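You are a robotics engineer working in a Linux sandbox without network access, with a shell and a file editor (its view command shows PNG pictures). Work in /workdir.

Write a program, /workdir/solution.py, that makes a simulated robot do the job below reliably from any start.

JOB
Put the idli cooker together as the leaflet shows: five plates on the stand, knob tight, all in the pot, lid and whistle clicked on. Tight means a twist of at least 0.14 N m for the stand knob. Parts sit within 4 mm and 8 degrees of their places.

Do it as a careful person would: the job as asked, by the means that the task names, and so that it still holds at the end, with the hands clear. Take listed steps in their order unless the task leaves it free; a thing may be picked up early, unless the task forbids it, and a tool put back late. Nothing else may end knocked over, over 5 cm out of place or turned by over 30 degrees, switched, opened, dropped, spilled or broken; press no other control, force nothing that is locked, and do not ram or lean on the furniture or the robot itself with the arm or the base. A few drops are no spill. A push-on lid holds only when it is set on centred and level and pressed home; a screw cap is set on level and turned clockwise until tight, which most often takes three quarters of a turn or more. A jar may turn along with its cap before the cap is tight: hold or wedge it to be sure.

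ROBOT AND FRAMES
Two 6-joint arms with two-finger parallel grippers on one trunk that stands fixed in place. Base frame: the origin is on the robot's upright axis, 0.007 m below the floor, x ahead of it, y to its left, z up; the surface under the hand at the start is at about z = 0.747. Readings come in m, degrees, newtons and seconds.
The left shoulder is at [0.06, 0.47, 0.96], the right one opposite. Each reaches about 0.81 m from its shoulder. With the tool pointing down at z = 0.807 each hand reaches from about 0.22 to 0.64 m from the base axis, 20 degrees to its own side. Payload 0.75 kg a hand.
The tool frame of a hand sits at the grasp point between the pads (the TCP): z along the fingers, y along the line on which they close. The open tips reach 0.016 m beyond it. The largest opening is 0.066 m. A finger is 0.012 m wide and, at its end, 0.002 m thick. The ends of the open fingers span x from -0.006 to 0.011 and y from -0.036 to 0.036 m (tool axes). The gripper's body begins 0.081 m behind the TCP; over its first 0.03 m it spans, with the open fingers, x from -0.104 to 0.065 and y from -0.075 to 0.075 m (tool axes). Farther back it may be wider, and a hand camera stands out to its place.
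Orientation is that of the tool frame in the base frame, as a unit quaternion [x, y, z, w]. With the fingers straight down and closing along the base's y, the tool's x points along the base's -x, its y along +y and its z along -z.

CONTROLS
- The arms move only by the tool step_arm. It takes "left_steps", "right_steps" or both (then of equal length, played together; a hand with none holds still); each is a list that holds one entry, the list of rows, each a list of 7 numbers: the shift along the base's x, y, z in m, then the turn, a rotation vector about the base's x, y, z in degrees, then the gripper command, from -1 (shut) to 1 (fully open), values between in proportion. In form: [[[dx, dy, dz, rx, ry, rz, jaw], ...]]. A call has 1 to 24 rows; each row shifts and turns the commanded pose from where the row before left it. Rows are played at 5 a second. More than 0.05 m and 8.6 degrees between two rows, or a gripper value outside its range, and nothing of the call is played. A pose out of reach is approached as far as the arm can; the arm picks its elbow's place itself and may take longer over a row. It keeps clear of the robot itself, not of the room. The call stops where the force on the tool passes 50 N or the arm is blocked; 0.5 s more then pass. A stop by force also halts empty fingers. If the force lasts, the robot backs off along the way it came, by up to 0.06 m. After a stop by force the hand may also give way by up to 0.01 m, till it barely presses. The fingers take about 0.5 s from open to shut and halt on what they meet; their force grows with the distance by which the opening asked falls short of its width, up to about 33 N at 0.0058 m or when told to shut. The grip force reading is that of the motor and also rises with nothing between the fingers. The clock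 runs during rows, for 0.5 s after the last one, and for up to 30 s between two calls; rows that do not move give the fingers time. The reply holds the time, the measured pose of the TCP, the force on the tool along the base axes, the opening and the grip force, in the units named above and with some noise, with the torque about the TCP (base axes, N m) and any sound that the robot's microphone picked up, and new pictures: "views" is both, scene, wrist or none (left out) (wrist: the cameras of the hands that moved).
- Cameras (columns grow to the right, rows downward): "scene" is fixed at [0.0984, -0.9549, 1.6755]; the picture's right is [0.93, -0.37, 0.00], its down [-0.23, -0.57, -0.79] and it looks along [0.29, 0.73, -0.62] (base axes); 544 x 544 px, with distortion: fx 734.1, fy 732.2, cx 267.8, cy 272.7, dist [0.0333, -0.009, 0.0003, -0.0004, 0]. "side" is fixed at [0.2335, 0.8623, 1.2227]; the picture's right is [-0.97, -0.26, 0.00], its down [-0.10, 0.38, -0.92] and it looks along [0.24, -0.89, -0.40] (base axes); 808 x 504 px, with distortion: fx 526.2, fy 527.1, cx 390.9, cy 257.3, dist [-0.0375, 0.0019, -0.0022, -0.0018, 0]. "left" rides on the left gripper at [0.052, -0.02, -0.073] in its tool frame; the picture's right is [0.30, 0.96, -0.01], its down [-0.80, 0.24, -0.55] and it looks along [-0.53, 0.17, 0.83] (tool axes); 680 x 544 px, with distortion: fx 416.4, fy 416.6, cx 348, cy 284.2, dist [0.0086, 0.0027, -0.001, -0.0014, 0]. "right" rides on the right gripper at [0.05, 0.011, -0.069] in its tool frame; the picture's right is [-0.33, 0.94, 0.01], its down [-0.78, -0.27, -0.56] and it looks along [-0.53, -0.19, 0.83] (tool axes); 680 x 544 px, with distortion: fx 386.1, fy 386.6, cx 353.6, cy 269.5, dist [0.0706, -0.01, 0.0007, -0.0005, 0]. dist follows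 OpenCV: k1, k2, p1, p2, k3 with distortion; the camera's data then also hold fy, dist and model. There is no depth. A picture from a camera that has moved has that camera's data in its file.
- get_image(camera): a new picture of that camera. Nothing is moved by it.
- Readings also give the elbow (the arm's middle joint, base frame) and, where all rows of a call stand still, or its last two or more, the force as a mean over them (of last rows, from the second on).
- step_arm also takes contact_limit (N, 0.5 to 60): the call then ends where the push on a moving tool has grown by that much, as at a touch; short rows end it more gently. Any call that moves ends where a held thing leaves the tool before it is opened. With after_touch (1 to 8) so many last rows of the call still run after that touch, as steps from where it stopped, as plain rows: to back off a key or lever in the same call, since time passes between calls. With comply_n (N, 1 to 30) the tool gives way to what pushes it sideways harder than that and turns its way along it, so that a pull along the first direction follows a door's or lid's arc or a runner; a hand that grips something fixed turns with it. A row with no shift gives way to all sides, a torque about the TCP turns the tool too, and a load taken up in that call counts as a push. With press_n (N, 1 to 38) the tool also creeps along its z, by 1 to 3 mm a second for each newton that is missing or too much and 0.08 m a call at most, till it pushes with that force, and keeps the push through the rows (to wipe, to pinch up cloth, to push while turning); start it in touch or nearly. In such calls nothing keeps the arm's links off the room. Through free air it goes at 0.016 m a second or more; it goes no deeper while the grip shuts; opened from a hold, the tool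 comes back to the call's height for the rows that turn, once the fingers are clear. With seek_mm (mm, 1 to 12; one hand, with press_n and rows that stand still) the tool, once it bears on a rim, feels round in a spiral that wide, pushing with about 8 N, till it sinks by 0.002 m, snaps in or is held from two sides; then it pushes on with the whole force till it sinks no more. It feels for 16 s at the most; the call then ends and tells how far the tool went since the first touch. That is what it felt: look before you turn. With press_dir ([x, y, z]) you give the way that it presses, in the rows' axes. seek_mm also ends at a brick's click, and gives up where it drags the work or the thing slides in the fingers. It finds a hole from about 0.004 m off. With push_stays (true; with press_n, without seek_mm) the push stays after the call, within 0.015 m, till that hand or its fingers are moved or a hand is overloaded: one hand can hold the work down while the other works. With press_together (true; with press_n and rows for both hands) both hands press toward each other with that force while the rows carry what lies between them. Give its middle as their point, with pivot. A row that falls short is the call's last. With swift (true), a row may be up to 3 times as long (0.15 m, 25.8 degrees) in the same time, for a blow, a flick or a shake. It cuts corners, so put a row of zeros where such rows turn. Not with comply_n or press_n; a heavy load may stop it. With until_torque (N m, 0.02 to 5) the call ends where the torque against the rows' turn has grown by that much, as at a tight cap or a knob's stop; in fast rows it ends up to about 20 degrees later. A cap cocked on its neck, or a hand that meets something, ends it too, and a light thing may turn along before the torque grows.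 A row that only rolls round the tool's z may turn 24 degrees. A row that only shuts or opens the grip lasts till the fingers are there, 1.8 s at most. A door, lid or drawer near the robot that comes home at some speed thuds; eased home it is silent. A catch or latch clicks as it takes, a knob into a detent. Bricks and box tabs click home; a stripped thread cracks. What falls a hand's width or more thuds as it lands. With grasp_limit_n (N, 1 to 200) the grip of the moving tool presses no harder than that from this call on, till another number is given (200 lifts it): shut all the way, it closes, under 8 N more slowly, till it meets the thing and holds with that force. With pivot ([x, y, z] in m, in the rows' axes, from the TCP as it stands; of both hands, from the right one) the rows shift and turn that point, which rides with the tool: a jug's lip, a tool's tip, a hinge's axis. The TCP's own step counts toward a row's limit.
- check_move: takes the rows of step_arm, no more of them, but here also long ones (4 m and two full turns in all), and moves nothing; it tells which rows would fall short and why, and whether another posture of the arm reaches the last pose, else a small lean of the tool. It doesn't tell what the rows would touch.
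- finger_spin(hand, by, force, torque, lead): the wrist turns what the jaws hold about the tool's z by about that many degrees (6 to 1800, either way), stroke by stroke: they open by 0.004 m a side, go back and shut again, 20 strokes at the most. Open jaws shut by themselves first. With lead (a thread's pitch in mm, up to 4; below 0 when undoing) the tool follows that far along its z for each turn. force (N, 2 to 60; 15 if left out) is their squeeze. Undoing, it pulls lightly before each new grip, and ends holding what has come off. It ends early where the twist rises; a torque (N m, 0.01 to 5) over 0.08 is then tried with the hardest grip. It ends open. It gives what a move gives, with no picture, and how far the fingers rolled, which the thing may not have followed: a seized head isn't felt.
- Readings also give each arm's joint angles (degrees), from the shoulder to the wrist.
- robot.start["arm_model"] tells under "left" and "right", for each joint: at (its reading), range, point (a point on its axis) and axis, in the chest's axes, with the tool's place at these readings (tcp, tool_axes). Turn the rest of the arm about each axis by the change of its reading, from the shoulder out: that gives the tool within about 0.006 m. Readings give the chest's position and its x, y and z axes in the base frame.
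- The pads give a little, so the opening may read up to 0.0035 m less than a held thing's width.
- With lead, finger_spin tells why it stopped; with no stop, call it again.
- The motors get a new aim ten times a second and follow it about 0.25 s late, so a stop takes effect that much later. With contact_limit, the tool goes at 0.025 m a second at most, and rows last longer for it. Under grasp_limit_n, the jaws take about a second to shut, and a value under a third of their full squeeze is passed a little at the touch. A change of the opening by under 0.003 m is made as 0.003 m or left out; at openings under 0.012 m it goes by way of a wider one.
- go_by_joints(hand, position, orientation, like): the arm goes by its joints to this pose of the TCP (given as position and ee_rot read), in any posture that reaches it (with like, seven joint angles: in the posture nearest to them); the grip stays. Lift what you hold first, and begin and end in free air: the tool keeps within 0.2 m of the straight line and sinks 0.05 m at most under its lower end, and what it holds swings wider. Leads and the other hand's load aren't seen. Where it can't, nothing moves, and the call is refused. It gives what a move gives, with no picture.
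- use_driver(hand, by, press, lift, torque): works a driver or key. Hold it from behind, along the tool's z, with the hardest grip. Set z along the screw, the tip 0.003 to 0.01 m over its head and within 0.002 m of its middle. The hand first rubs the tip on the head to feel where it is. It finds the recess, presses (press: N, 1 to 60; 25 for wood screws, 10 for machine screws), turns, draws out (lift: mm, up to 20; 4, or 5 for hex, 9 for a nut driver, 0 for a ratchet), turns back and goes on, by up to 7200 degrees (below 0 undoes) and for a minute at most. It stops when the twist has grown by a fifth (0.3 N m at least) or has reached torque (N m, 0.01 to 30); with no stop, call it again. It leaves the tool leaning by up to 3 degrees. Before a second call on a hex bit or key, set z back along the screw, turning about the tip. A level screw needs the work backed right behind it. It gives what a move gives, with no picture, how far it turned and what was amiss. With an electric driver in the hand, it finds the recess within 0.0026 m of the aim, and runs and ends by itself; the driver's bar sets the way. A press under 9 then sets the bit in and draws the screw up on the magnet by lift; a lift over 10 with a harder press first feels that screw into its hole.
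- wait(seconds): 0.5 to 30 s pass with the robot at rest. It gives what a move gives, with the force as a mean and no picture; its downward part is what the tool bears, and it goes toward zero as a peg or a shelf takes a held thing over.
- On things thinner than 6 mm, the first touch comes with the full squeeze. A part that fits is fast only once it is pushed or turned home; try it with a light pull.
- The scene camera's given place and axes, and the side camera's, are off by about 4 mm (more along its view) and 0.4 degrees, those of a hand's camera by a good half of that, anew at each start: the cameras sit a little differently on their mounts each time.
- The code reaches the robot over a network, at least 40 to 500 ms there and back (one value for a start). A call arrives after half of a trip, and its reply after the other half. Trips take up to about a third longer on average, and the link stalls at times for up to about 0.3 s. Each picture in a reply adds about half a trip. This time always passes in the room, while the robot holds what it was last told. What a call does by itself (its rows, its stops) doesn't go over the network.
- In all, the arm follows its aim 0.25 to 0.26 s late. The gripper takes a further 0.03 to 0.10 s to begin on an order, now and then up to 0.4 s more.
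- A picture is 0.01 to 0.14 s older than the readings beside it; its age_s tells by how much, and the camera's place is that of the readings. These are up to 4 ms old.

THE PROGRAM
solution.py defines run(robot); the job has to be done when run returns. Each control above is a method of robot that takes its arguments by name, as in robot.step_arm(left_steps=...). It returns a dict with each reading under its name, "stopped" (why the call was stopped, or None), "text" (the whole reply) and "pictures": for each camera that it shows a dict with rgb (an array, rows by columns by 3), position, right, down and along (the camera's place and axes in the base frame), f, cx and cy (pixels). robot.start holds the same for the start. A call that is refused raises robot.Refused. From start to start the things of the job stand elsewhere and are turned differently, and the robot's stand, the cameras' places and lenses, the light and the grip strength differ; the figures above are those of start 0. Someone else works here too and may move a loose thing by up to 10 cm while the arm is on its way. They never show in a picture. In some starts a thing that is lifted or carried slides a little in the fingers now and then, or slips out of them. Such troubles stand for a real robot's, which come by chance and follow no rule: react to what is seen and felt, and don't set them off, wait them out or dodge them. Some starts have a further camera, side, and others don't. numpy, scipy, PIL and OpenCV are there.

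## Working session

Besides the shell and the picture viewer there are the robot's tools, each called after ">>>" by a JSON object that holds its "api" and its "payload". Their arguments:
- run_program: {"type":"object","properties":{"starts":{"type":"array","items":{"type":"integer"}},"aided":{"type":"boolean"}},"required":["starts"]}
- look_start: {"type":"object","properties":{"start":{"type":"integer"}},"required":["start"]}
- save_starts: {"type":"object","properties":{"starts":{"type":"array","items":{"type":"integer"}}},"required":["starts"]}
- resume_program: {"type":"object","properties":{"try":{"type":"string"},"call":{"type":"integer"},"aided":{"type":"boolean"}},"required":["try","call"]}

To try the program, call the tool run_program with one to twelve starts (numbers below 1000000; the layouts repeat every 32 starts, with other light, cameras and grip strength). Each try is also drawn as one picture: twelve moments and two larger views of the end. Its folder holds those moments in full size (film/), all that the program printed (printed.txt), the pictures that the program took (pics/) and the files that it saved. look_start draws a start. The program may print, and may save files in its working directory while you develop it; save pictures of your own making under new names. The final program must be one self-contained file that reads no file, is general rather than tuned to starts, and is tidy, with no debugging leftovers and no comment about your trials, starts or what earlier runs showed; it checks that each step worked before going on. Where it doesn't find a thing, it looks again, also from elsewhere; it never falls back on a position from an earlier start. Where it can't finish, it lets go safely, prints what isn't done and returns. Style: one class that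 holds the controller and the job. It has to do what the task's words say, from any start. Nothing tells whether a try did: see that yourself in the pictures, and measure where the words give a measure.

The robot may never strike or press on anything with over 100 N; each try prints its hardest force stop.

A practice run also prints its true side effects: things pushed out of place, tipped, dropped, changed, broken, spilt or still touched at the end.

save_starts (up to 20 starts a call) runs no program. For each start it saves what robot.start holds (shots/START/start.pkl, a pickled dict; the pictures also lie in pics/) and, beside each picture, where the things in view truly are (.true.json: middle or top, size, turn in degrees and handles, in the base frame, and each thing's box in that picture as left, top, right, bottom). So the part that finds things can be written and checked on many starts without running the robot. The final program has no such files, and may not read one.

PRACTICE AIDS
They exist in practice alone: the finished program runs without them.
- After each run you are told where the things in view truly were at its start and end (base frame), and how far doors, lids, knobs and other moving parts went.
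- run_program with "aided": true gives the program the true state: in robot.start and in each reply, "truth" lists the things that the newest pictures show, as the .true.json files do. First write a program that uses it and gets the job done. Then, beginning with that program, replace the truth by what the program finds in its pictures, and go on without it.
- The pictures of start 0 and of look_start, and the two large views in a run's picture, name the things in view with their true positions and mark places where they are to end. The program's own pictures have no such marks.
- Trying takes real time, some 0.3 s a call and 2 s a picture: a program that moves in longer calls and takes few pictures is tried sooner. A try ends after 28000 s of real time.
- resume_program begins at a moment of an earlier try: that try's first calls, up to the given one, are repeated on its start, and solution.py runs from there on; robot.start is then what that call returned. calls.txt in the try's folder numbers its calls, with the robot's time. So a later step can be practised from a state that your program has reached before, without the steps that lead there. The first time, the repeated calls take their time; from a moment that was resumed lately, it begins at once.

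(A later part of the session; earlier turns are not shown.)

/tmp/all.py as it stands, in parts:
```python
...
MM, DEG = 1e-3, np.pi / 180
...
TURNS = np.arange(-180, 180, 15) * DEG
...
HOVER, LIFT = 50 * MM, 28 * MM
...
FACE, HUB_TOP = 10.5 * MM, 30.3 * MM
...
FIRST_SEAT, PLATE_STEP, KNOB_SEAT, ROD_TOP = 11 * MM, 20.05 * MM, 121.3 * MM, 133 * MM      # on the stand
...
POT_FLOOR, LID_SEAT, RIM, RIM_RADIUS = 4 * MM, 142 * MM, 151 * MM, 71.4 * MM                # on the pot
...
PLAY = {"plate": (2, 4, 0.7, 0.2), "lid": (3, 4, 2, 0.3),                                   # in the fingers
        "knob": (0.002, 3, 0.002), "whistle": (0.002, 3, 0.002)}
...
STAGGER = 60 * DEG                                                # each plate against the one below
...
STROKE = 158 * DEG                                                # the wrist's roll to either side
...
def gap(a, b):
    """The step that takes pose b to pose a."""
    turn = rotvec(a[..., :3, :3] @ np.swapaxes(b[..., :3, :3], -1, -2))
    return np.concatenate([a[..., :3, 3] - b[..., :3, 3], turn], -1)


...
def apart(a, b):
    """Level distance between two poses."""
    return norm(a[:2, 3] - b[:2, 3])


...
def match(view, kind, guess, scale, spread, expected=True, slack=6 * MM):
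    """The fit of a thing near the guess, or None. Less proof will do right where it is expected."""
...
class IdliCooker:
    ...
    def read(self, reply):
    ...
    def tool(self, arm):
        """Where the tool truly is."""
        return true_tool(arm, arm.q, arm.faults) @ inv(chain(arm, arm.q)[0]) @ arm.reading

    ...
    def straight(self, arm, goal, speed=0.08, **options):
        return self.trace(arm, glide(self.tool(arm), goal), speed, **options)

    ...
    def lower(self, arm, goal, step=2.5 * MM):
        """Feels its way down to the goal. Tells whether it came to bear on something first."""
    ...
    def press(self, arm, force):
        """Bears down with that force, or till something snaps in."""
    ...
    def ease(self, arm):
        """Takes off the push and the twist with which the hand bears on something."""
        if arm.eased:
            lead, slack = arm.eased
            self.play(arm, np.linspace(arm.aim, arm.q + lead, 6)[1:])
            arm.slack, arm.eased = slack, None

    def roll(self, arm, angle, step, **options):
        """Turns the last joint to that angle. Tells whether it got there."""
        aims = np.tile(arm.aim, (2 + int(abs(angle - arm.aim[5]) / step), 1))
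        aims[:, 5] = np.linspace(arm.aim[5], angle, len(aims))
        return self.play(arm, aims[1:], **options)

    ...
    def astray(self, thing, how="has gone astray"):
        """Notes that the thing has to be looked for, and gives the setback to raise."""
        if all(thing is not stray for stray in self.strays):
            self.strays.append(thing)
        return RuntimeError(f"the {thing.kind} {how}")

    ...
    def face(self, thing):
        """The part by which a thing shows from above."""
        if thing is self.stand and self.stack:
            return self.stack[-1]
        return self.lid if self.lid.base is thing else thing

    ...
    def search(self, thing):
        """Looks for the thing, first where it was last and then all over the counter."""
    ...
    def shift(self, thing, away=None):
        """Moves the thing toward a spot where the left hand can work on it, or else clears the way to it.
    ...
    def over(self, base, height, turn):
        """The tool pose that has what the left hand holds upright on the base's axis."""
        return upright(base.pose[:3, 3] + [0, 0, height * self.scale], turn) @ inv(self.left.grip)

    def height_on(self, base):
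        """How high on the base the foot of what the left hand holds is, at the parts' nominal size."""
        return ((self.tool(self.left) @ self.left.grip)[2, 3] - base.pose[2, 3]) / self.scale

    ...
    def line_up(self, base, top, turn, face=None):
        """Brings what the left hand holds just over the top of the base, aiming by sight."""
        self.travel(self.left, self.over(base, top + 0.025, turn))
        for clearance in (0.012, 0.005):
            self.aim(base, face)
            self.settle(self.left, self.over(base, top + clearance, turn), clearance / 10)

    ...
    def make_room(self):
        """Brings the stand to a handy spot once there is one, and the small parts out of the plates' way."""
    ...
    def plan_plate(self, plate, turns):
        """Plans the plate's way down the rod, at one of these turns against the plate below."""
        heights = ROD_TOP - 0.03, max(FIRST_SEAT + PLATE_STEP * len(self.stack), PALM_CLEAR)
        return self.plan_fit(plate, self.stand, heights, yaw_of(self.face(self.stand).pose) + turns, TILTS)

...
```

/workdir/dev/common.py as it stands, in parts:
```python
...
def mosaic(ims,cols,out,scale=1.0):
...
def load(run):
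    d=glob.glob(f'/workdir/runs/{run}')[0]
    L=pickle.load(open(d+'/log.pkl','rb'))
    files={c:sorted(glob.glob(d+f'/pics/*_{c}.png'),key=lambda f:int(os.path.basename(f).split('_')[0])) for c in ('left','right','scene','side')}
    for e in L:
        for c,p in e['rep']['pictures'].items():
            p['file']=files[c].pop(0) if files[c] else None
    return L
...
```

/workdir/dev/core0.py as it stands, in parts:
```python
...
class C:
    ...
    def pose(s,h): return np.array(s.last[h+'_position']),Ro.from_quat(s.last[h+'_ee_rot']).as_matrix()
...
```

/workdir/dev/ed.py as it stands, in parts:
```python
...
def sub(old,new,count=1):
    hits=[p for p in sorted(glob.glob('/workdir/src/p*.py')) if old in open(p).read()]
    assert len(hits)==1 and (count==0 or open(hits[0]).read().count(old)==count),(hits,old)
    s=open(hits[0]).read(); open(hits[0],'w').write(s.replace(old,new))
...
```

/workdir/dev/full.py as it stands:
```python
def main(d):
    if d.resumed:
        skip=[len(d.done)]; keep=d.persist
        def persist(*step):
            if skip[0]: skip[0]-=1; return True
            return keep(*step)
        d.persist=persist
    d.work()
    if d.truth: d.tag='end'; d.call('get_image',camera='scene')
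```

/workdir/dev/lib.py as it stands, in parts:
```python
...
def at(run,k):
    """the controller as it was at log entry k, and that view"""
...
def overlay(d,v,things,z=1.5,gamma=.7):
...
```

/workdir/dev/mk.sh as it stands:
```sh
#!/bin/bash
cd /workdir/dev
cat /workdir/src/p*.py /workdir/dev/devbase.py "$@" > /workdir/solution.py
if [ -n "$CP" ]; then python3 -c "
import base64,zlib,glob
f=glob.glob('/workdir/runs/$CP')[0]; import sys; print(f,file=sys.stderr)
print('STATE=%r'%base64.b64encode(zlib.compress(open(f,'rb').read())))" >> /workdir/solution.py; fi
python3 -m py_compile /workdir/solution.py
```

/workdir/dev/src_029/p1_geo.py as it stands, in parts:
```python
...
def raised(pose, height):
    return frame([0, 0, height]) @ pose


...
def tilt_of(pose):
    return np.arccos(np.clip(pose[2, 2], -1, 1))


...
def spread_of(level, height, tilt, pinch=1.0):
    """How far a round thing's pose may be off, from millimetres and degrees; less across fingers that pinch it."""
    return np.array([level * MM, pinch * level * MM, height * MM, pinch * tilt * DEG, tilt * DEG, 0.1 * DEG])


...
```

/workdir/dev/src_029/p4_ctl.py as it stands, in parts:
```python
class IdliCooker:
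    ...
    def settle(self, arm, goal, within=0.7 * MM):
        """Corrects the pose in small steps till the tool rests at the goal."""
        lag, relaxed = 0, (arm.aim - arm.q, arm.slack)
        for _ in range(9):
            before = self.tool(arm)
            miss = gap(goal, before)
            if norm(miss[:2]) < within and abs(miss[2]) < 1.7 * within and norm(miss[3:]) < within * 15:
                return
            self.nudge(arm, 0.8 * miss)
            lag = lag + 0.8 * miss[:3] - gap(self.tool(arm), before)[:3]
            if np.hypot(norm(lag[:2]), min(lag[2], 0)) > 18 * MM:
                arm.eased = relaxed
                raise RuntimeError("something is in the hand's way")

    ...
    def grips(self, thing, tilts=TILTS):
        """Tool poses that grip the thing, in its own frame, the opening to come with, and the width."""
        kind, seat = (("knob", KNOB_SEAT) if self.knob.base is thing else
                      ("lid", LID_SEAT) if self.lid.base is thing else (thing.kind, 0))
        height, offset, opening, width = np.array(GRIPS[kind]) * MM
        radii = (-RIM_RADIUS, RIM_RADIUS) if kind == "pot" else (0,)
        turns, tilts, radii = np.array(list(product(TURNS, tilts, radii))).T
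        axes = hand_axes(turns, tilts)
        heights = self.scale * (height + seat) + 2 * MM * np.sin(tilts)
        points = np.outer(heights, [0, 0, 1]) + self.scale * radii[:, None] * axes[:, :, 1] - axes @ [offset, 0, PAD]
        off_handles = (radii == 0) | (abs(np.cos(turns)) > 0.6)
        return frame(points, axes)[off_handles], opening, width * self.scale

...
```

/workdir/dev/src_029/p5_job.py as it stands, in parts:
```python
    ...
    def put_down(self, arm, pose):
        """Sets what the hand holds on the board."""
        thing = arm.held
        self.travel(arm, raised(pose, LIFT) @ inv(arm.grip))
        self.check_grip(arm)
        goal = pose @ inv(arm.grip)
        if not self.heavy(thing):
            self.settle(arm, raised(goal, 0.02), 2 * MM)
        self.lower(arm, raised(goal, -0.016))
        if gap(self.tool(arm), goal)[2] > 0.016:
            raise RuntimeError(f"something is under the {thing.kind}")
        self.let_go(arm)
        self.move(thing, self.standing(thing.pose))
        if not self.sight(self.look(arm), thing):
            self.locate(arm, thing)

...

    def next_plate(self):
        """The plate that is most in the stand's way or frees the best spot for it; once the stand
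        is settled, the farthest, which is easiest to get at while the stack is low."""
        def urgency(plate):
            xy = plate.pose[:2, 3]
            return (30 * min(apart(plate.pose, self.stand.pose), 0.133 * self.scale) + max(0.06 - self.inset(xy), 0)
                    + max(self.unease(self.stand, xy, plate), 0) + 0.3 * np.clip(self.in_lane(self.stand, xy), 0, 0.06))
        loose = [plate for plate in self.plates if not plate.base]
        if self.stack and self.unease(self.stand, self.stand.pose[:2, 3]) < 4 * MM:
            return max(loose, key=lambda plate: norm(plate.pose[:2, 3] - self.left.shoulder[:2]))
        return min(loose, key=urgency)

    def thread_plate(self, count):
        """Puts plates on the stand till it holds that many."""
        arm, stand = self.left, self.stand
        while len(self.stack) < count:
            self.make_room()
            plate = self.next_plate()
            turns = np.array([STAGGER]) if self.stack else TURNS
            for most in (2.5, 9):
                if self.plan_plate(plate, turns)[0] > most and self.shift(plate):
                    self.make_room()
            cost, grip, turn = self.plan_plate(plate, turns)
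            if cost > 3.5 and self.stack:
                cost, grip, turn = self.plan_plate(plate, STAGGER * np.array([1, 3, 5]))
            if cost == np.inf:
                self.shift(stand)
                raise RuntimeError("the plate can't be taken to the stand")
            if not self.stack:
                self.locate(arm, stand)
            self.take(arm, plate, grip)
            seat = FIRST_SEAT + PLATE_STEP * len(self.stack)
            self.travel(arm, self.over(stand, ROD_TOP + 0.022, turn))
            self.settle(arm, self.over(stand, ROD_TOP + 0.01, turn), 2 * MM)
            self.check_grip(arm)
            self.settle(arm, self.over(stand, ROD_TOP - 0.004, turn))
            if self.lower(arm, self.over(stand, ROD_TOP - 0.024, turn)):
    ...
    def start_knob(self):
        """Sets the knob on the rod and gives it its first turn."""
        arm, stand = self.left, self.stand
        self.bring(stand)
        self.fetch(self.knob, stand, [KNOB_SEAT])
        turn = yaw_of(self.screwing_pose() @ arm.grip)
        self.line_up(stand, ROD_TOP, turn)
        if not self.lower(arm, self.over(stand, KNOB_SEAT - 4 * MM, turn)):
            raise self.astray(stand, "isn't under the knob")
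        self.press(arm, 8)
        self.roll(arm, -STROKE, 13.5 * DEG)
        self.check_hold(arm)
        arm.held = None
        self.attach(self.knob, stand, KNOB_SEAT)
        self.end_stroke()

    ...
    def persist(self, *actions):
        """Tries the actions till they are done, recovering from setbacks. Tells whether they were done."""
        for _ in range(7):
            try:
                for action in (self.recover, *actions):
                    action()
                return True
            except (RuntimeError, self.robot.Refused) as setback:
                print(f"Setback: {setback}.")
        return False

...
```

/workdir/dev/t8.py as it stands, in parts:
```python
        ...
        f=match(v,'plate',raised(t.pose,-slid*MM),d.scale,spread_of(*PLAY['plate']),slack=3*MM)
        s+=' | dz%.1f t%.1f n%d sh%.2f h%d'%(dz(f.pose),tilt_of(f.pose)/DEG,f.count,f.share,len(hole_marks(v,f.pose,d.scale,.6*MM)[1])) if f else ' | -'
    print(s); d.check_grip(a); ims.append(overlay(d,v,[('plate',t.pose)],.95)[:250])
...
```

```bash
cd /workdir/dev; sed -n 44,68p lib.py; sed -n 66,69p ../src/p1_geo.py; cat > t9.py <<'E'
from lib import *
import sys
ims=[]
for a_ in sys.argv[1:]:
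    run,k=a_.split(':'); run=run.replace('s','_start'); d,v=at(run,int(k)); a=v.arm; t=a.held; t.pose=d.tool(a)@a.grip
    s=a_
    for slid in(0,6,12,18):
        f=match(v,t.kind,raised(t.pose,-slid*MM),d.scale,spread_of(3,6,2,.3),slack=3*MM)
        s+=' | dz%.1f t%.1f n%d sh%.2f'%((f.pose[2,3]-t.pose[2,3])*1e3,tilt_of(f.pose)/DEG,f.count,f.share) if f else ' | -'
    print(s); ims.append(overlay(d,v,[(t.kind,t.pose)],.6))
mosaic(ims,3,'m0.png')
E
python3 t9.py 029s11:195 029s11:207 029s19:$(grep -A8 "put_down right" ../runs/029_start19/out.txt | grep -o "view[0-9]*" | head -1 | cut -c5-)
```

```text
def at(run,k):
    """the controller as it was at log entry k, and that view"""
    if run not in _L: _L.clear(); _L[run]=load(run+'*' if '_' not in run else run)
    L=_L[run]
    def rep(e): r=dict(e['rep']); r['pictures']={c:withrgb(p) for c,p in r['pictures'].items() if c in('left','right')}; return r
    if 'arm_model' in L[0]['rep'] and len([c for c in L[0]['rep']['pictures'] if c in('left','right')])==2: d=IdliCooker(Fake(rep(L[0])))
    else: d=IdliCooker.__new__(IdliCooker)
    cps=sorted((int(f[:-4].split('_')[-1]),f) for f in glob.glob('/workdir/runs/%s/cp_*'%(run+'*' if '_' not in run else run)))
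    cps=[f for n,f in cps if n<=k]
    if cps: d.__dict__.update(pickle.load(open(cps[-1],'rb')))
    e=L[k]; (h,st),=e['state'].items(); arm=getattr(d,h)
    arm.faults=st['faults']; d.scale=st['scale']; d.board=st['board']; d.outline=st['outline']
    for t in d.things: t.pose=st['things'][t.name]
    arm.held=next((t for t in d.things if t.name==st['held']),None); arm.grip=st['grip']; arm.width=0
    r=rep(e); d.read(r); v=d.view_of(arm,r); v.k=k; v.truth=r.get('truth'); d.look=lambda a:v
    return d,v
def overlay(d,v,things,z=1.5,gamma=.7):
    im=(255*(v.rgb/255.)**gamma).astype(np.uint8); im=cv2.resize(im,None,fx=z,fy=z,interpolation=cv2.INTER_CUBIC)
    for c in cv2.findContours(cv2.resize(v.clear,None,fx=z,fy=z),cv2.RETR_LIST,cv2.CHAIN_APPROX_NONE)[0]: cv2.polylines(im,[c],True,(255,255,0),1)
    for x,y,s in v.spots: cv2.circle(im,(int((x+.5)*z),int((y+.5)*z)),int(s*z*2),(0,255,255),1)
    for kind,pose in things:
        for _,_,c in OUTLINES[kind]: draw(v,pose,c,d.scale,im,z=z)
        if kind=='plate':
            for p in project(v,apply(pose,d.scale*HOLES)): cv2.drawMarker(im,(int((p[0]+.5)*z),int((p[1]+.5)*z)),(255,0,0),cv2.MARKER_CROSS,9)
    return im
def spread_of(level, height, tilt, pinch=1.0):
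    """How far a round thing's pose may be off, from millimetres and degrees; less across fingers that pinch it."""
    return np.array([level * MM, pinch * level * MM, height * MM, pinch * tilt * DEG, tilt * DEG, 0.1 * DEG])

029s11:195 | - | - | - | -
029s11:207 | - | - | - | -
029s19:726 | - | - | - | -
```

View /workdir/dev/m0.png

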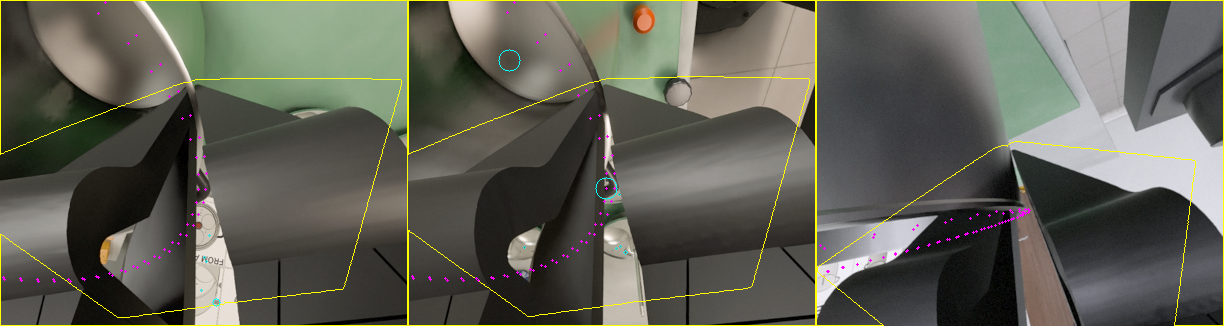

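```bash
cd /workdir/dev; cat ed.py; cat > e_tmp.py <<'E'
from ed import *
sub('''        if gap(self.tool(arm), goal)[2] > 0.016:
''','''        if gap(self.tool(arm), goal)[2] > (0.016 if self.face(thing).kind in PLAY else LIFT - 2 * MM):
''')
sub('''        radii = (-RIM_RADIUS, RIM_RADIUS) if kind == "pot" else (0,)
''','''        if kind == "stand":
            height = max(height, FIRST_SEAT + PLATE_STEP * (len(self.stack) - 1) + HUB_TOP + 7 * MM)
        radii = (-RIM_RADIUS, RIM_RADIUS) if kind == "pot" else (0,)
''')
sub('''    def next_plate(self):
        """The plate that is most in the stand's way or frees the best spot for it; once the stand
        is settled, the farthest, which is easiest to get at while the stack is low."""
''','''    def loose_plates(self):
        """First the plate that is most in the stand's way or frees the best spot for it; once the stand
        is settled, the farthest, which is easiest to get at while the stack is low."""
''')
sub('''            return max(loose, key=lambda plate: norm(plate.pose[:2, 3] - self.left.shoulder[:2]))
        return min(loose, key=urgency)
''','''            return sorted(loose, key=lambda plate: -norm(plate.pose[:2, 3] - self.left.shoulder[:2]))
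        return sorted(loose, key=urgency)

    def next_plate(self):
        """Brings a plate within the left hand's reach. Gives it with the grip and the turn for the stand."""
        turns = np.array([STAGGER]) if self.stack else TURNS
        self.make_room()
        for plate in self.loose_plates():
            for most in (2.5, 9):
                if self.plan_plate(plate, turns)[0] > most and self.shift(plate):
                    self.make_room()
            cost, grip, turn = self.plan_plate(plate, turns)
            if cost > 3.5 and self.stack:
                cost, grip, turn = self.plan_plate(plate, STAGGER * np.array([1, 3, 5]))
            if cost < np.inf:
                return plate, grip, turn
        if not (apart(self.pot.pose, plate.pose) < 0.25 and self.shift(self.pot, plate)):
            self.shift(self.stand)
        raise RuntimeError("no plate can be taken to the stand")
''')
sub('''            self.make_room()
            plate = self.next_plate()
            turns = np.array([STAGGER]) if self.stack else TURNS
            for most in (2.5, 9):
                if self.plan_plate(plate, turns)[0] > most and self.shift(plate):
                    self.make_room()
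            cost, grip, turn = self.plan_plate(plate, turns)
            if cost > 3.5 and self.stack:
                cost, grip, turn = self.plan_plate(plate, STAGGER * np.array([1, 3, 5]))
            if cost == np.inf:
                self.shift(stand)
                raise RuntimeError("the plate can't be taken to the stand")
''','''            plate, grip, turn = self.next_plate()
''')
sub('''        self.line_up(stand, ROD_TOP, turn)
        if not self.lower(arm, self.over(stand, KNOB_SEAT - 4 * MM, turn)):
            raise self.astray(stand, "isn't under the knob")
        self.press(arm, 8)
        self.roll(arm, -STROKE, 13.5 * DEG)
''','''        for _ in range(5):
            self.line_up(stand, ROD_TOP, turn)
            if not self.lower(arm, self.over(stand, KNOB_SEAT - 4 * MM, turn), 2 * MM):
                raise self.astray(stand, "isn't under the knob")
            self.press(arm, 8)
            if self.height_on(stand) < ROD_TOP - 3 * MM:
                break
            self.ease(arm)
            self.straight(arm, raised(self.tool(arm), 0.015), 0.03)
        else:
            raise RuntimeError("the knob doesn't go over the rod")
        self.roll(arm, -STROKE, 13.5 * DEG)
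''')
sub("for _ in range(7):\n            try:","for _ in range(9):\n            try:")
E
python3 e_tmp.py; for d in ../runs/02[6789]_start*; do echo $(basename $d) $(grep -h -B2 "press left 8" $d/out.txt | head -2 | sed 's/.*left <//; s/y[-0-9]* t[0-9.]*>//g; s/-> True//; s/0.0005//; s/at//; s/<//' | awk '{printf "%.1f %.1f %.1f | ", $4-$1,$5-$2,$6-$3}'); done
```

```text
import glob,re
def sub(old,new,count=1):
    hits=[p for p in sorted(glob.glob('/workdir/src/p*.py')) if old in open(p).read()]
    assert len(hits)==1 and (count==0 or open(hits[0]).read().count(old)==count),(hits,old)
    s=open(hits[0]).read(); open(hits[0],'w').write(s.replace(old,new))
def redef(new):
    """replaces the function or method named in the first def of the text"""
    new=new.lstrip('\n'); ind,name=re.match(r'( *)def (\w+)',new).groups()
    for p in sorted(glob.glob('/workdir/src/p*.py')):
        s=open(p).read(); m=re.search(r'^%sdef %s\(.*?\n(?=\n+%s\S|\n+\S|\Z)'%(ind,name,ind),s,re.S|re.M)
        if m: open(p,'w').write(s[:m.start()]+new+s[m.end():]); return
    raise KeyError(name)
026_start10 -415.3 -127.7 -498.3 | -0.3 -0.3 9.0 |
026_start11
026_start12 -401.5 -297.3 -517.3 | 1.4 -1.2 9.3 |
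026_start13 -461.5 -459.7 -446.6 | 0.4 0.3 8.6 |
026_start14 -426.6 -109.5 -487.2 | -0.4 0.6 7.8 |
026_start15 -439.6 -118.5 -478.3 | 0.2 -1.1 10.6 |
026_start16 -412.8 -133.4 -497.5 | 0.0 0.2 9.7 |
026_start17 -544.5 -317.5 -370.2 | 0.6 -0.2 9.0 |
026_start18 -445.7 -114.5 -473.2 | 0.3 -0.5 9.2 |
026_start19 -429.6 -185.9 -487.5 | 0.6 -0.6 10.1 |
026_start8 -451.0 -419.9 -467.4 | 0.3 -0.7 10.5 |
026_start9 -491.9 -179.7 -417.5 | 0.2 -0.6 9.2 |
027_start12
028_start11 -390.0 -298.4 -518.9 | 0.2 0.2 8.9 |
028_start13 -465.0 -460.8 -442.8 | 1.4 -0.1 8.9 |
028_start19 -425.6 -189.9 -492.5 | 0.1 -0.3 9.9 |
028_start20 -427.7 -143.0 -478.1 | -0.7 -0.2 12.0 |
028_start21 -558.4 -353.2 -359.0 | 1.0 0.0 8.1 |
028_start24 -480.2 -348.8 -424.7 | 0.5 -0.4 8.2 |
028_start25 -441.0 -407.9 -475.9 | 0.7 -0.5 10.0 |
028_start8 -499.4 -428.8 -421.3 | 0.2 -0.1 8.9 |
029_start11
029_start19 -423.2 -188.3 -495.0 | 0.2 0.4 9.8 |
029_start22 -450.8 -143.2 -467.1 | 0.5 -0.9 8.5 |
029_start23 -555.8 -358.0 -350.2 | 0.3 -0.1 7.3 |
029_start26 -476.7 -409.4 -439.1 | 2.5 -0.2 14.7 |
029_start27 -432.4 -169.5 -483.0 | 1.5 -1.2 9.8 |
```

```bash
cd /workdir/dev; cat > t10.py <<'E'
from common import *
import re
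o=[]
for f in sorted(glob.glob('/workdir/runs/02[6789]*/out.txt')):
    m=re.search(r'\[(\d+) t\d+\]\s+press left 8\s+at <\S+ \S+ (\S+)',open(f).read())
    if not m: continue
    L=pickle.load(open(f[:-7]+'log.pkl','rb')); k=int(m[1]); st=next(e['state']['left'] for e in L[k:] if 'state' in e)
    z=float(m[2])/1e3-st['grip'][2,3]; top=max(p[2,3] for n,p in st['things'].items() if 'plate' in n)
    o.append('%s %.1f/%.1f'%(f.split('/')[-2][9:],(z-st['board'])/st['scale']*1e3,(z-top)/st['scale']*1e3+91.2))
print(' | '.join(o))
E
python3 t10.py
```

```text
(no output)
```

```bash
cd /workdir/dev; grep -m1 "press left 8" ../runs/029_start27/out.txt | cat -A | cut -c1-100; sed -i 's/press left 8\\s+at/press left 8.*? at/' t10.py; python3 t10.py
```

```text
[458 t843]  press left 8 -> None  at <433.9 168.3 904.0 y119 t0.7> F13.6 T-0.07 w26.0$
10 126.3/127.7 | 12 126.4/127.4 | 13 125.8/126.8 | 14 125.3/127.3 | 15 128.2/129.2 | 16 126.8/128.2 | 17 126.6/127.5 | 18 126.3/127.7 | 19 127.2/128.3 | 8 127.5/128.3 | 9 126.6/127.4 | 11 125.9/127.1 | 13 126.1/127.0 | 19 127.0/127.8 | 20 129.2/130.2 | 21 125.4/125.8 | 24 125.4/126.9 | 25 127.1/127.8 | 8 126.0/126.6 | 19 126.9/127.4 | 22 125.4/126.4 | 23 124.8/126.0 | 26 132.2/133.6 | 27 126.8/127.2
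```

```bash
cd /workdir/dev; cat > e_tmp.py <<'E'
from ed import *
sub('''        for _ in range(5):
            self.line_up(stand, ROD_TOP, turn)''','''        for depth in (3, 3, 2.5, 2, 1.5):
            self.line_up(stand, ROD_TOP, turn)''')
sub("self.height_on(stand) < ROD_TOP - 3 * MM:","self.height_on(stand) < ROD_TOP - depth * MM:")
E
python3 e_tmp.py; cp -r ../src src_030; ./mk.sh full.py; python3 ideal.py "[11,26]"
```

```text
11 33s pl37 R:st30> kn0>^3 R:pl44> pl30 pl20 pl0 pl0 kn0 st0> R:po0> po10> st0 R:li10> li20 wh0 
26 16s pl0 st0>^3 pl10 pl0 pl0 pl0 kn0 R:po37>^3 st0 li30 wh10 
```

>>> {"api": "run_program", "payload": {"starts": [11,26,28,29,30,31,0], "aided": true}}

```text
start 11: the program ran to its end; ended at 1768 s after 1016 calls; force stops 0; side effects: none; picture: runs/030_start11/film.png
truly, at the start (base frame, m): idli pot middle [0.566, -0.228, 0.822], turned -89.0 degrees; idli stand middle [0.41, -0.107, 0.813], turned 35.0 degrees; idli plate middle [0.4, 0.14, 0.76], turned 65.0 degrees; idli plate middle [0.431, 0.298, 0.76], turned 139.0 degrees; idli plate middle [0.583, 0.102, 0.76], turned 143.0 degrees; idli plate middle [0.608, 0.259, 0.76], turned -155.0 degrees; idli plate middle [0.599, -0.049, 0.76], turned -124.0 degrees; stand knob middle [0.305, 0.047, 0.756], turned 49.0 degrees; idli pot lid middle [0.337, -0.284, 0.77], turned 124.0 degrees; whistle middle [0.329, -0.025, 0.755], turned -57.0 degrees; green board middle [0.48, 0.007, 0.739], turned -96.0 degrees; yellow sweet box right front ear middle [0.506, -0.46, 0.734], turned to -0.0 degrees (shut 90.0, open 0.0); mango sweet middle [0.692, -0.324, 0.791], turned 83.0 degrees; mango sweet middle [0.704, -0.261, 0.777], turned 86.0 degrees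; yellow sweet box inner wall middle [0.625, -0.423, 0.734], turned to 0.0 degrees (shut 90.0, open 0.0)
truly, at the end (base frame, m): idli pot middle [0.384, 0.2, 0.822], turned -88.0 degrees; idli stand middle [0.383, 0.2, 0.817], turned 99.0 degrees; idli plate middle [0.384, 0.2, 0.857], turned 154.0 degrees; idli plate middle [0.383, 0.2, 0.775], turned -86.0 degrees; idli plate middle [0.384, 0.2, 0.816], turned 33.0 degrees; idli plate middle [0.384, 0.2, 0.836], turned 94.0 degrees; idli plate middle [0.384, 0.2, 0.795], turned -26.0 degrees; stand knob middle [0.383, 0.2, 0.884], turned 173.0 degrees; idli pot lid middle [0.384, 0.2, 0.917], turned 169.0 degrees; whistle middle [0.384, 0.2, 0.942], turned -38.0 degrees; yellow sweet box right front ear middle [0.506, -0.46, 0.734], turned to -0.0 degrees (shut 90.0, open 0.0); yellow sweet box right side middle [0.495, -0.561, 0.734], turned to 0.0 degrees (shut 90.0, open 0.0); yellow sweet box right back ear middle [0.484, -0.659, 0.734], turned to 0.0 degrees (shut 90.0, open 0.0); yellow sweet box front wall middle [0.619, -0.474, 0.734], turned to -0.0 degrees (shut 90.0, open 0.0); yellow sweet box wall top middle [0.622, -0.449, 0.734], turned to -0.0 degrees (shut 90.0, open 0.0); yellow sweet box inner wall middle [0.625, -0.423, 0.734], turned to 0.0 degrees (shut 90.0, open 0.0)
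truly, parts that move: yellow sweet box right front ear turns from 90 (shut) to 0 (open) degrees: -0 at the start, -0 to -0 on the way, -0 at the end; yellow sweet box inner wall turns from 90 (shut) to 0 (open) degrees: 0 at the start, 0 to 0 on the way, 0 at the end; yellow sweet box right side turns from 90 (shut) to 0 (open) degrees: 0 at the start, 0 to 0 on the way, 0 at the end; yellow sweet box right back ear turns from 90 (shut) to 0 (open) degrees: 0 at the start, 0 to 0 on the way, 0 at the end; yellow sweet box front wall turns from 90 (shut) to 0 (open) degrees: -0 at the start, -0 to -0 on the way, -0 at the end; yellow sweet box wall top turns from 90 (shut) to 0 (open) degrees: -0 at the start, -0 to -0 on the way, -0 at the end
Setback: the plate isn't between the fingers.
The idli cooker is put together.

start 26: the program ran to its end; ended at 1448 s after 839 calls; force stops 0; side effects: none; picture: runs/030_start26/film.png
truly, at the start (base frame, m): idli pot middle [0.546, -0.084, 0.829], turned -83.0 degrees; idli stand middle [0.441, 0.074, 0.82], turned 71.0 degrees; idli plate middle [0.355, 0.218, 0.77], turned -95.0 degrees; idli plate middle [0.309, 0.406, 0.77], turned -11.0 degrees; idli plate middle [0.518, 0.259, 0.77], turned 174.0 degrees; idli plate middle [0.536, 0.404, 0.77], turned -6.0 degrees; idli plate middle [0.568, 0.117, 0.77], turned 129.0 degrees; stand knob middle [0.309, 0.059, 0.766], turned 46.0 degrees; idli pot lid middle [0.381, -0.136, 0.779], turned -124.0 degrees; whistle middle [0.386, -0.018, 0.765], turned 141.0 degrees; green board middle [0.458, 0.135, 0.749], turned -86.0 degrees; yellow sweet box right front ear middle [0.566, -0.32, 0.745], turned to -0.0 degrees (shut 90.0, open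 0.0); mango sweet middle [0.726, -0.09, 0.789], turned 96.0 degrees; mango sweet middle [0.726, -0.154, 0.795], turned 89.0 degrees
truly, at the end (base frame, m): idli pot middle [0.338, 0.156, 0.829], turned -47.0 degrees; idli stand middle [0.339, 0.156, 0.824], turned -97.0 degrees; idli plate middle [0.338, 0.155, 0.843], turned -47.0 degrees; idli plate middle [0.339, 0.155, 0.863], turned 13.0 degrees; idli plate middle [0.339, 0.155, 0.823], turned -107.0 degrees; idli plate middle [0.339, 0.155, 0.784], turned 133.0 degrees; idli plate middle [0.339, 0.155, 0.803], turned -167.0 degrees; stand knob middle [0.339, 0.156, 0.889], turned 72.0 degrees; idli pot lid middle [0.338, 0.156, 0.921], turned -125.0 degrees; whistle middle [0.338, 0.156, 0.944], turned 127.0 degrees; yellow sweet box right side middle [0.573, -0.422, 0.745], turned to 0.0 degrees (shut 90.0, open 0.0); yellow sweet box right back ear middle [0.581, -0.52, 0.745], turned to 0.0 degrees (shut 90.0, open 0.0); yellow sweet box right front ear middle [0.566, -0.32, 0.745], turned to -0.0 degrees (shut 90.0, open 0.0); yellow sweet box right lid wing middle [0.597, -0.617, 0.745], turned to 0.0 degrees (shut 90.0, open 0.0)
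truly, parts that move: yellow sweet box right front ear turns from 90 (shut) to 0 (open) degrees: -0 at the start, -0 to -0 on the way, -0 at the end; yellow sweet box right side turns from 90 (shut) to 0 (open) degrees: 0 at the start, 0 to 0 on the way, 0 at the end; yellow sweet box right back ear turns from 90 (shut) to 0 (open) degrees: 0 at the start, 0 to 0 on the way, 0 at the end; yellow sweet box right lid wing turns from 90 (shut) to 0 (open) degrees: 0 at the start, 0 to 0 on the way, 0 at the end; yellow sweet box inner wall turns from 90 (shut) to 0 (open) degrees: 0 at the start, 0 to 0 on the way, 0 at the end; yellow sweet box wall top turns from 90 (shut) to 0 (open) degrees: -0 at the start, -0 to -0 on the way, -0 at the end; yellow sweet box front wall turns from 90 (shut) to 0 (open) degrees: -0 at the start, -0 to -0 on the way, -0 at the end
Setback: the stand has moved.
The idli cooker is put together.

start 28: the program ran to its end; ended at 1706 s after 947 calls; force stops 1, the hardest at 50 N; side effects: none; picture: runs/030_start28/film.png
truly, at the start (base frame, m): idli pot middle [0.536, -0.021, 0.833], turned -81.0 degrees; idli stand middle [0.406, 0.177, 0.824], turned 164.0 degrees; idli plate middle [0.326, 0.306, 0.773], turned -34.0 degrees; idli plate middle [0.275, 0.524, 0.77], turned -25.0 degrees; idli plate middle [0.505, 0.304, 0.773], turned 55.0 degrees; idli plate middle [0.492, 0.456, 0.773], turned -104.0 degrees; idli plate middle [0.55, 0.159, 0.773], turned -24.0 degrees; stand knob middle [0.281, 0.103, 0.769], turned -156.0 degrees; idli pot lid middle [0.364, -0.057, 0.783], turned 79.0 degrees; whistle middle [0.314, 0.032, 0.769], turned -119.0 degrees; green board middle [0.436, 0.196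, 0.752], turned -84.0 degrees; yellow sweet box right front ear middle [0.558, -0.255, 0.748], turned to -0.0 degrees (shut 90.0, open 0.0); mango sweet middle [0.711, -0.02, 0.792], turned 98.0 degrees; mango sweet middle [0.712, -0.084, 0.792], turned -85.0 degrees; yellow sweet box inner wall middle [0.667, -0.195, 0.748], turned to 0.0 degrees (shut 90.0, open 0.0)
truly, at the end (base frame, m): idli pot middle [0.333, 0.131, 0.833], turned -60.0 degrees; idli stand middle [0.334, 0.131, 0.828], turned 62.0 degrees; idli plate middle [0.333, 0.131, 0.847], turned -60.0 degrees; idli plate middle [0.334, 0.131, 0.867], turned 0.0 degrees; idli plate middle [0.334, 0.131, 0.827], turned -120.0 degrees; idli plate middle [0.334, 0.131, 0.787], turned 122.0 degrees; idli plate middle [0.334, 0.131, 0.807], turned -180.0 degrees; stand knob middle [0.334, 0.131, 0.893], turned 142.0 degrees; idli pot lid middle [0.333, 0.131, 0.925], turned 92.0 degrees; whistle middle [0.333, 0.131, 0.949], turned -96.0 degrees; yellow sweet box right back ear middle [0.579, -0.455, 0.748], turned to 0.0 degrees (shut 90.0, open 0.0); yellow sweet box right side middle [0.569, -0.357, 0.748], turned to 0.0 degrees (shut 90.0, open 0.0); yellow sweet box right lid wing middle [0.599, -0.551, 0.748], turned to 0.0 degrees (shut 90.0, open 0.0); green board middle [0.436, 0.196, 0.752], turned -84.0 degrees; yellow sweet box right front ear middle [0.558, -0.255, 0.748], turned to -0.0 degrees (shut 90.0, open 0.0)
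truly, parts that move: yellow sweet box right front ear turns from 90 (shut) to 0 (open) degrees: -0 at the start, -0 to -0 on the way, -0 at the end; yellow sweet box inner wall turns from 90 (shut) to 0 (open) degrees: 0 at the start, 0 to 0 on the way, 0 at the end; yellow sweet box right back ear turns from 90 (shut) to 0 (open) degrees: 0 at the start, 0 to 0 on the way, 0 at the end; yellow sweet box right side turns from 90 (shut) to 0 (open) degrees: 0 at the start, 0 to 0 on the way, 0 at the end; yellow sweet box right lid wing turns from 90 (shut) to 0 (open) degrees: 0 at the start, 0 to 0 on the way, 0 at the end; yellow sweet box wall top turns from 90 (shut) to 0 (open) degrees: -0 at the start, -0 to -0 on the way, -0 at the end; yellow sweet box front wall turns from 90 (shut) to 0 (open) degrees: -0 at the start, -0 to -0 on the way, -0 at the end
Setback: the stand slipped out of the fingers.
Setback: there is no free way for the hand.
Setback: the whistle has moved.
The idli cooker is put together.

start 29: the program ran to its end; ended at 1366 s after 784 calls; force stops 0; side effects: none; picture: runs/030_start29/film.png
truly, at the start (base frame, m): idli pot middle [0.51, -0.034, 0.825], turned -80.0 degrees; idli stand middle [0.4, 0.175, 0.815], turned -120.0 degrees; idli plate middle [0.376, 0.317, 0.764], turned -124.0 degrees; idli plate middle [0.363, 0.541, 0.759], turned 153.0 degrees; idli plate middle [0.543, 0.313, 0.764], turned 40.0 degrees; idli plate middle [0.575, 0.493, 0.763], turned 93.0 degrees; idli plate middle [0.573, 0.149, 0.764], turned -92.0 degrees; stand knob middle [0.276, 0.108, 0.76], turned 7.0 degrees; idli pot lid middle [0.349, -0.076, 0.773], turned 160.0 degrees; whistle middle [0.276, 0.14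, 0.759], turned -16.0 degrees; green board middle [0.45, 0.195, 0.743], turned -93.0 degrees; yellow sweet box right front ear middle [0.5, -0.27, 0.738], turned to -0.0 degrees (shut 90.0, open 0.0); mango sweet middle [0.679, -0.125, 0.783], turned 86.0 degrees; yellow sweet box inner wall middle [0.617, -0.228, 0.738], turned to 0.0 degrees (shut 90.0, open 0.0); mango sweet middle [0.687, -0.062, 0.783], turned 89.0 degrees; yellow sweet box wall top middle [0.615, -0.253, 0.738], turned to -0.0 degrees (shut 90.0, open 0.0)
truly, at the end (base frame, m): idli pot middle [0.406, 0.197, 0.825], turned -60.0 degrees; idli stand middle [0.407, 0.197, 0.819], turned 165.0 degrees; idli plate middle [0.406, 0.196, 0.839], turned 120.0 degrees; idli plate middle [0.406, 0.196, 0.859], turned 180.0 degrees; idli plate middle [0.407, 0.197, 0.778], turned -60.0 degrees; idli plate middle [0.406, 0.196, 0.818], turned 61.0 degrees; idli plate middle [0.407, 0.196, 0.798], turned 0.0 degrees; stand knob middle [0.407, 0.197, 0.886], turned -139.0 degrees; idli pot lid middle [0.406, 0.197, 0.918], turned 175.0 degrees; whistle middle [0.406, 0.197, 0.943], turned 104.0 degrees; yellow sweet box right back ear middle [0.489, -0.47, 0.738], turned to 0.0 degrees (shut 90.0, open 0.0); yellow sweet box right side middle [0.494, -0.372, 0.738], turned to 0.0 degrees (shut 90.0, open 0.0); yellow sweet box right lid wing middle [0.493, -0.568, 0.738], turned to 0.0 degrees (shut 90.0, open 0.0); yellow sweet box right front ear middle [0.5, -0.27, 0.738], turned to -0.0 degrees (shut 90.0, open 0.0); yellow sweet box back wall middle [0.603, -0.477, 0.738], turned to -0.0 degrees (shut 90.0, open 0.0); green board middle [0.45, 0.195, 0.743], turned -93.0 degrees
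truly, parts that move: yellow sweet box right front ear turns from 90 (shut) to 0 (open) degrees: -0 at the start, -0 to -0 on the way, -0 at the end; yellow sweet box inner wall turns from 90 (shut) to 0 (open) degrees: 0 at the start, 0 to 0 on the way, 0 at the end; yellow sweet box wall top turns from 90 (shut) to 0 (open) degrees: -0 at the start, -0 to -0 on the way, -0 at the end; yellow sweet box right back ear turns from 90 (shut) to 0 (open) degrees: 0 at the start, 0 to 0 on the way, 0 at the end; yellow sweet box right side turns from 90 (shut) to 0 (open) degrees: 0 at the start, 0 to 0 on the way, 0 at the end; yellow sweet box right lid wing turns from 90 (shut) to 0 (open) degrees: 0 at the start, 0 to 0 on the way, 0 at the end; yellow sweet box back wall turns from 90 (shut) to 0 (open) degrees: -0 at the start, -0 to -0 on the way, -0 at the end; yellow sweet box front wall turns from 90 (shut) to 0 (open) degrees: -0 at the start, -0 to -0 on the way, -0 at the end
The idli cooker is put together.

start 30: the program ran to its end; ended at 1759 s after 988 calls; force stops 0; side effects: none; picture: runs/030_start30/film.png
truly, at the start (base frame, m): idli pot middle [0.554, -0.224, 0.831], turned -85.0 degrees; idli stand middle [0.399, -0.094, 0.822], turned 11.0 degrees; idli plate middle [0.396, 0.104, 0.772], turned 3.0 degrees; idli plate middle [0.379, 0.313, 0.772], turned 170.0 degrees; idli plate middle [0.553, 0.134, 0.772], turned 87.0 degrees; idli plate middle [0.57, 0.304, 0.772], turned 19.0 degrees; idli plate middle [0.573, -0.01, 0.772], turned -131.0 degrees; stand knob middle [0.357, 0.01, 0.768], turned 150.0 degrees; idli pot lid middle [0.388, -0.272, 0.782], turned -23.0 degrees; whistle middle [0.336, -0.025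, 0.767], turned -27.0 degrees; green board middle [0.484, 0.014, 0.751], turned -91.0 degrees
truly, at the end (base frame, m): idli pot middle [0.38, 0.19, 0.831], turned 99.0 degrees; idli stand middle [0.381, 0.189, 0.826], turned 66.0 degrees; idli plate middle [0.381, 0.189, 0.845], turned 100.0 degrees; idli plate middle [0.381, 0.188, 0.865], turned 159.0 degrees; idli plate middle [0.381, 0.19, 0.825], turned 41.0 degrees; idli plate middle [0.381, 0.189, 0.786], turned 39.0 degrees; idli plate middle [0.381, 0.189, 0.806], turned -22.0 degrees; stand knob middle [0.381, 0.189, 0.891], turned -44.0 degrees; idli pot lid middle [0.38, 0.19, 0.922], turned 7.0 degrees; whistle middle [0.38, 0.19, 0.946], turned -14.0 degrees; yellow sweet box right front ear middle [0.548, -0.459, 0.747], turned to -0.0 degrees (shut 90.0, open 0.0); yellow sweet box right side middle [0.545, -0.56, 0.747], turned to 0.0 degrees (shut 90.0, open 0.0); yellow sweet box right back ear middle [0.542, -0.659, 0.747], turned to 0.0 degrees (shut 90.0, open 0.0); yellow sweet box front wall middle [0.662, -0.464, 0.747], turned to -0.0 degrees (shut 90.0, open 0.0); yellow sweet box wall top middle [0.663, -0.439, 0.747], turned to -0.0 degrees (shut 90.0, open 0.0)
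truly, parts that move: yellow sweet box right front ear turns from 90 (shut) to 0 (open) degrees: -0 at the start, -0 to -0 on the way, -0 at the end; yellow sweet box right side turns from 90 (shut) to 0 (open) degrees: 0 at the start, 0 to 0 on the way, 0 at the end; yellow sweet box right back ear turns from 90 (shut) to 0 (open) degrees: 0 at the start, 0 to 0 on the way, 0 at the end; yellow sweet box front wall turns from 90 (shut) to 0 (open) degrees: -0 at the start, -0 to -0 on the way, -0 at the end; yellow sweet box inner wall turns from 90 (shut) to 0 (open) degrees: 0 at the start, 0 to 0 on the way, 0 at the end; yellow sweet box wall top turns from 90 (shut) to 0 (open) degrees: -0 at the start, -0 to -0 on the way, -0 at the end
The idli cooker is put together.

start 31: the program ran to its end; ended at 1757 s after 931 calls; force stops 0; side effects: none; picture: runs/030_start31/film.png
truly, at the start (base frame, m): idli pot middle [0.562, -0.246, 0.821], turned -88.0 degrees; idli stand middle [0.403, -0.085, 0.812], turned 84.0 degrees; idli plate middle [0.4, 0.072, 0.76], turned -29.0 degrees; idli plate middle [0.359, 0.294, 0.757], turned -95.0 degrees; idli plate middle [0.542, 0.082, 0.76], turned -37.0 degrees; idli plate middle [0.57, 0.224, 0.76], turned -133.0 degrees; idli plate middle [0.587, -0.071, 0.76], turned -125.0 degrees; stand knob middle [0.345, -0.181, 0.756], turned -83.0 degrees; idli pot lid middle [0.345, -0.303, 0.77], turned -91.0 degrees; whistle middle [0.277, 0.03, 0.744], turned 85.0 degrees; green board middle [0.465, -0.031, 0.739], turned -92.0 degrees
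truly, at the end (base frame, m): idli pot middle [0.369, 0.167, 0.821], turned -42.0 degrees; idli stand middle [0.566, 0.229, 0.812], turned -112.0 degrees; idli plate middle [0.566, 0.229, 0.771], turned 149.0 degrees; idli plate middle [0.566, 0.228, 0.852], turned 30.0 degrees; idli plate middle [0.566, 0.229, 0.811], turned -90.0 degrees; idli plate middle [0.566, 0.229, 0.832], turned -30.0 degrees; idli plate middle [0.566, 0.229, 0.791], turned -150.0 degrees; stand knob middle [0.566, 0.229, 0.879], turned -54.0 degrees; idli pot lid middle [0.345, -0.303, 0.77], turned -91.0 degrees; whistle middle [0.277, 0.03, 0.744], turned 85.0 degrees; yellow sweet box right front ear middle [0.524, -0.495, 0.734], turned to -0.0 degrees (shut 90.0, open 0.0); yellow sweet box right side middle [0.52, -0.597, 0.734], turned to 0.0 degrees (shut 90.0, open 0.0); yellow sweet box right back ear middle [0.516, -0.696, 0.734], turned to 0.0 degrees (shut 90.0, open 0.0); yellow sweet box wall top middle [0.639, -0.476, 0.734], turned to -0.0 degrees (shut 90.0, open 0.0); yellow sweet box inner wall middle [0.639, -0.451, 0.734], turned to 0.0 degrees (shut 90.0, open 0.0); yellow sweet box front wall middle [0.638, -0.502, 0.734], turned to -0.0 degrees (shut 90.0, open 0.0)
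truly, parts that move: yellow sweet box right front ear turns from 90 (shut) to 0 (open) degrees: -0 at the start, -0 to -0 on the way, -0 at the end; yellow sweet box right side turns from 90 (shut) to 0 (open) degrees: 0 at the start, 0 to 0 on the way, 0 at the end; yellow sweet box right back ear turns from 90 (shut) to 0 (open) degrees: 0 at the start, 0 to 0 on the way, 0 at the end; yellow sweet box wall top turns from 90 (shut) to 0 (open) degrees: -0 at the start, -0 to -0 on the way, -0 at the end; yellow sweet box inner wall turns from 90 (shut) to 0 (open) degrees: 0 at the start, 0 to 0 on the way, 0 at the end; yellow sweet box front wall turns from 90 (shut) to 0 (open) degrees: -0 at the start, -0 to -0 on the way, -0 at the end
Setback: the plate is in the fingers' way.
Setback: the plate isn't on the stand.
Setback: the stand can't be taken.
Setback: the stand can't be taken.
Setback: the stand can't be taken.
Setback: the stand can't be taken.
Setback: the stand can't be taken.
Setback: the stand can't be taken.
Setback: the stand can't be taken.
Setback: the stand can't be taken.
Setback: the stand can't be taken.
Not done: all in the pot, lid clicked on, whistle clicked on.

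start 0: the program ran to its end; ended at 1683 s after 1034 calls; force stops 0; side effects: none; picture: runs/030_start0/film.png
truly, at the start (base frame, m): idli pot middle [0.547, -0.282, 0.834], turned 88.0 degrees; idli stand middle [0.444, 0.034, 0.825], turned 45.0 degrees; idli plate middle [0.426, 0.161, 0.774], turned 85.0 degrees; idli plate middle [0.387, 0.337, 0.774], turned 7.0 degrees; idli plate middle [0.582, 0.157, 0.774], turned -161.0 degrees; idli plate middle [0.586, 0.33, 0.774], turned 87.0 degrees; idli plate middle [0.578, 0.014, 0.774], turned 89.0 degrees; stand knob middle [0.302, 0.172, 0.758], turned -81.0 degrees; idli pot lid middle [0.361, -0.171, 0.783], turned -74.0 degrees; whistle middle [0.286, 0.058, 0.758], turned 129.0 degrees; green board middle [0.473, 0.052, 0.753], turned -97.0 degrees
truly, at the end (base frame, m): idli pot middle [0.388, 0.186, 0.834], turned 105.0 degrees; idli stand middle [0.388, 0.185, 0.829], turned -105.0 degrees; idli plate middle [0.387, 0.185, 0.788], turned -76.0 degrees; idli plate middle [0.388, 0.185, 0.868], turned 165.0 degrees; idli plate middle [0.387, 0.186, 0.828], turned 44.0 degrees; idli plate middle [0.388, 0.185, 0.848], turned 105.0 degrees; idli plate middle [0.388, 0.185, 0.808], turned -16.0 degrees; stand knob middle [0.388, 0.185, 0.894], turned 62.0 degrees; idli pot lid middle [0.388, 0.186, 0.927], turned -58.0 degrees; whistle middle [0.388, 0.186, 0.95], turned -104.0 degrees; yellow sweet box right side middle [0.483, -0.524, 0.749], turned to 0.0 degrees (shut 90.0, open 0.0); yellow sweet box right front ear middle [0.495, -0.423, 0.749], turned to -0.0 degrees (shut 90.0, open 0.0); yellow sweet box right back ear middle [0.471, -0.622, 0.749], turned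 to 0.0 degrees (shut 90.0, open 0.0); yellow sweet box middle [0.596, -0.538, 0.749], turned 173.0 degrees; yellow sweet box front wall middle [0.608, -0.439, 0.749], turned to -0.0 degrees (shut 90.0, open 0.0); yellow sweet box wall top middle [0.611, -0.414, 0.749], turned to -0.0 degrees (shut 90.0, open 0.0)
truly, parts that move: yellow sweet box right side turns from 90 (shut) to 0 (open) degrees: 0 at the start, 0 to 0 on the way, 0 at the end; yellow sweet box right front ear turns from 90 (shut) to 0 (open) degrees: -0 at the start, -0 to -0 on the way, -0 at the end; yellow sweet box right back ear turns from 90 (shut) to 0 (open) degrees: 0 at the start, 0 to 0 on the way, 0 at the end; yellow sweet box front wall turns from 90 (shut) to 0 (open) degrees: -0 at the start, -0 to -0 on the way, -0 at the end; yellow sweet box wall top turns from 90 (shut) to 0 (open) degrees: -0 at the start, -0 to -0 on the way, -0 at the end; yellow sweet box inner wall turns from 90 (shut) to 0 (open) degrees: 0 at the start, 0 to 0 on the way, 0 at the end
Setback: the pot slipped out of the fingers.
The idli cooker is put together.
```

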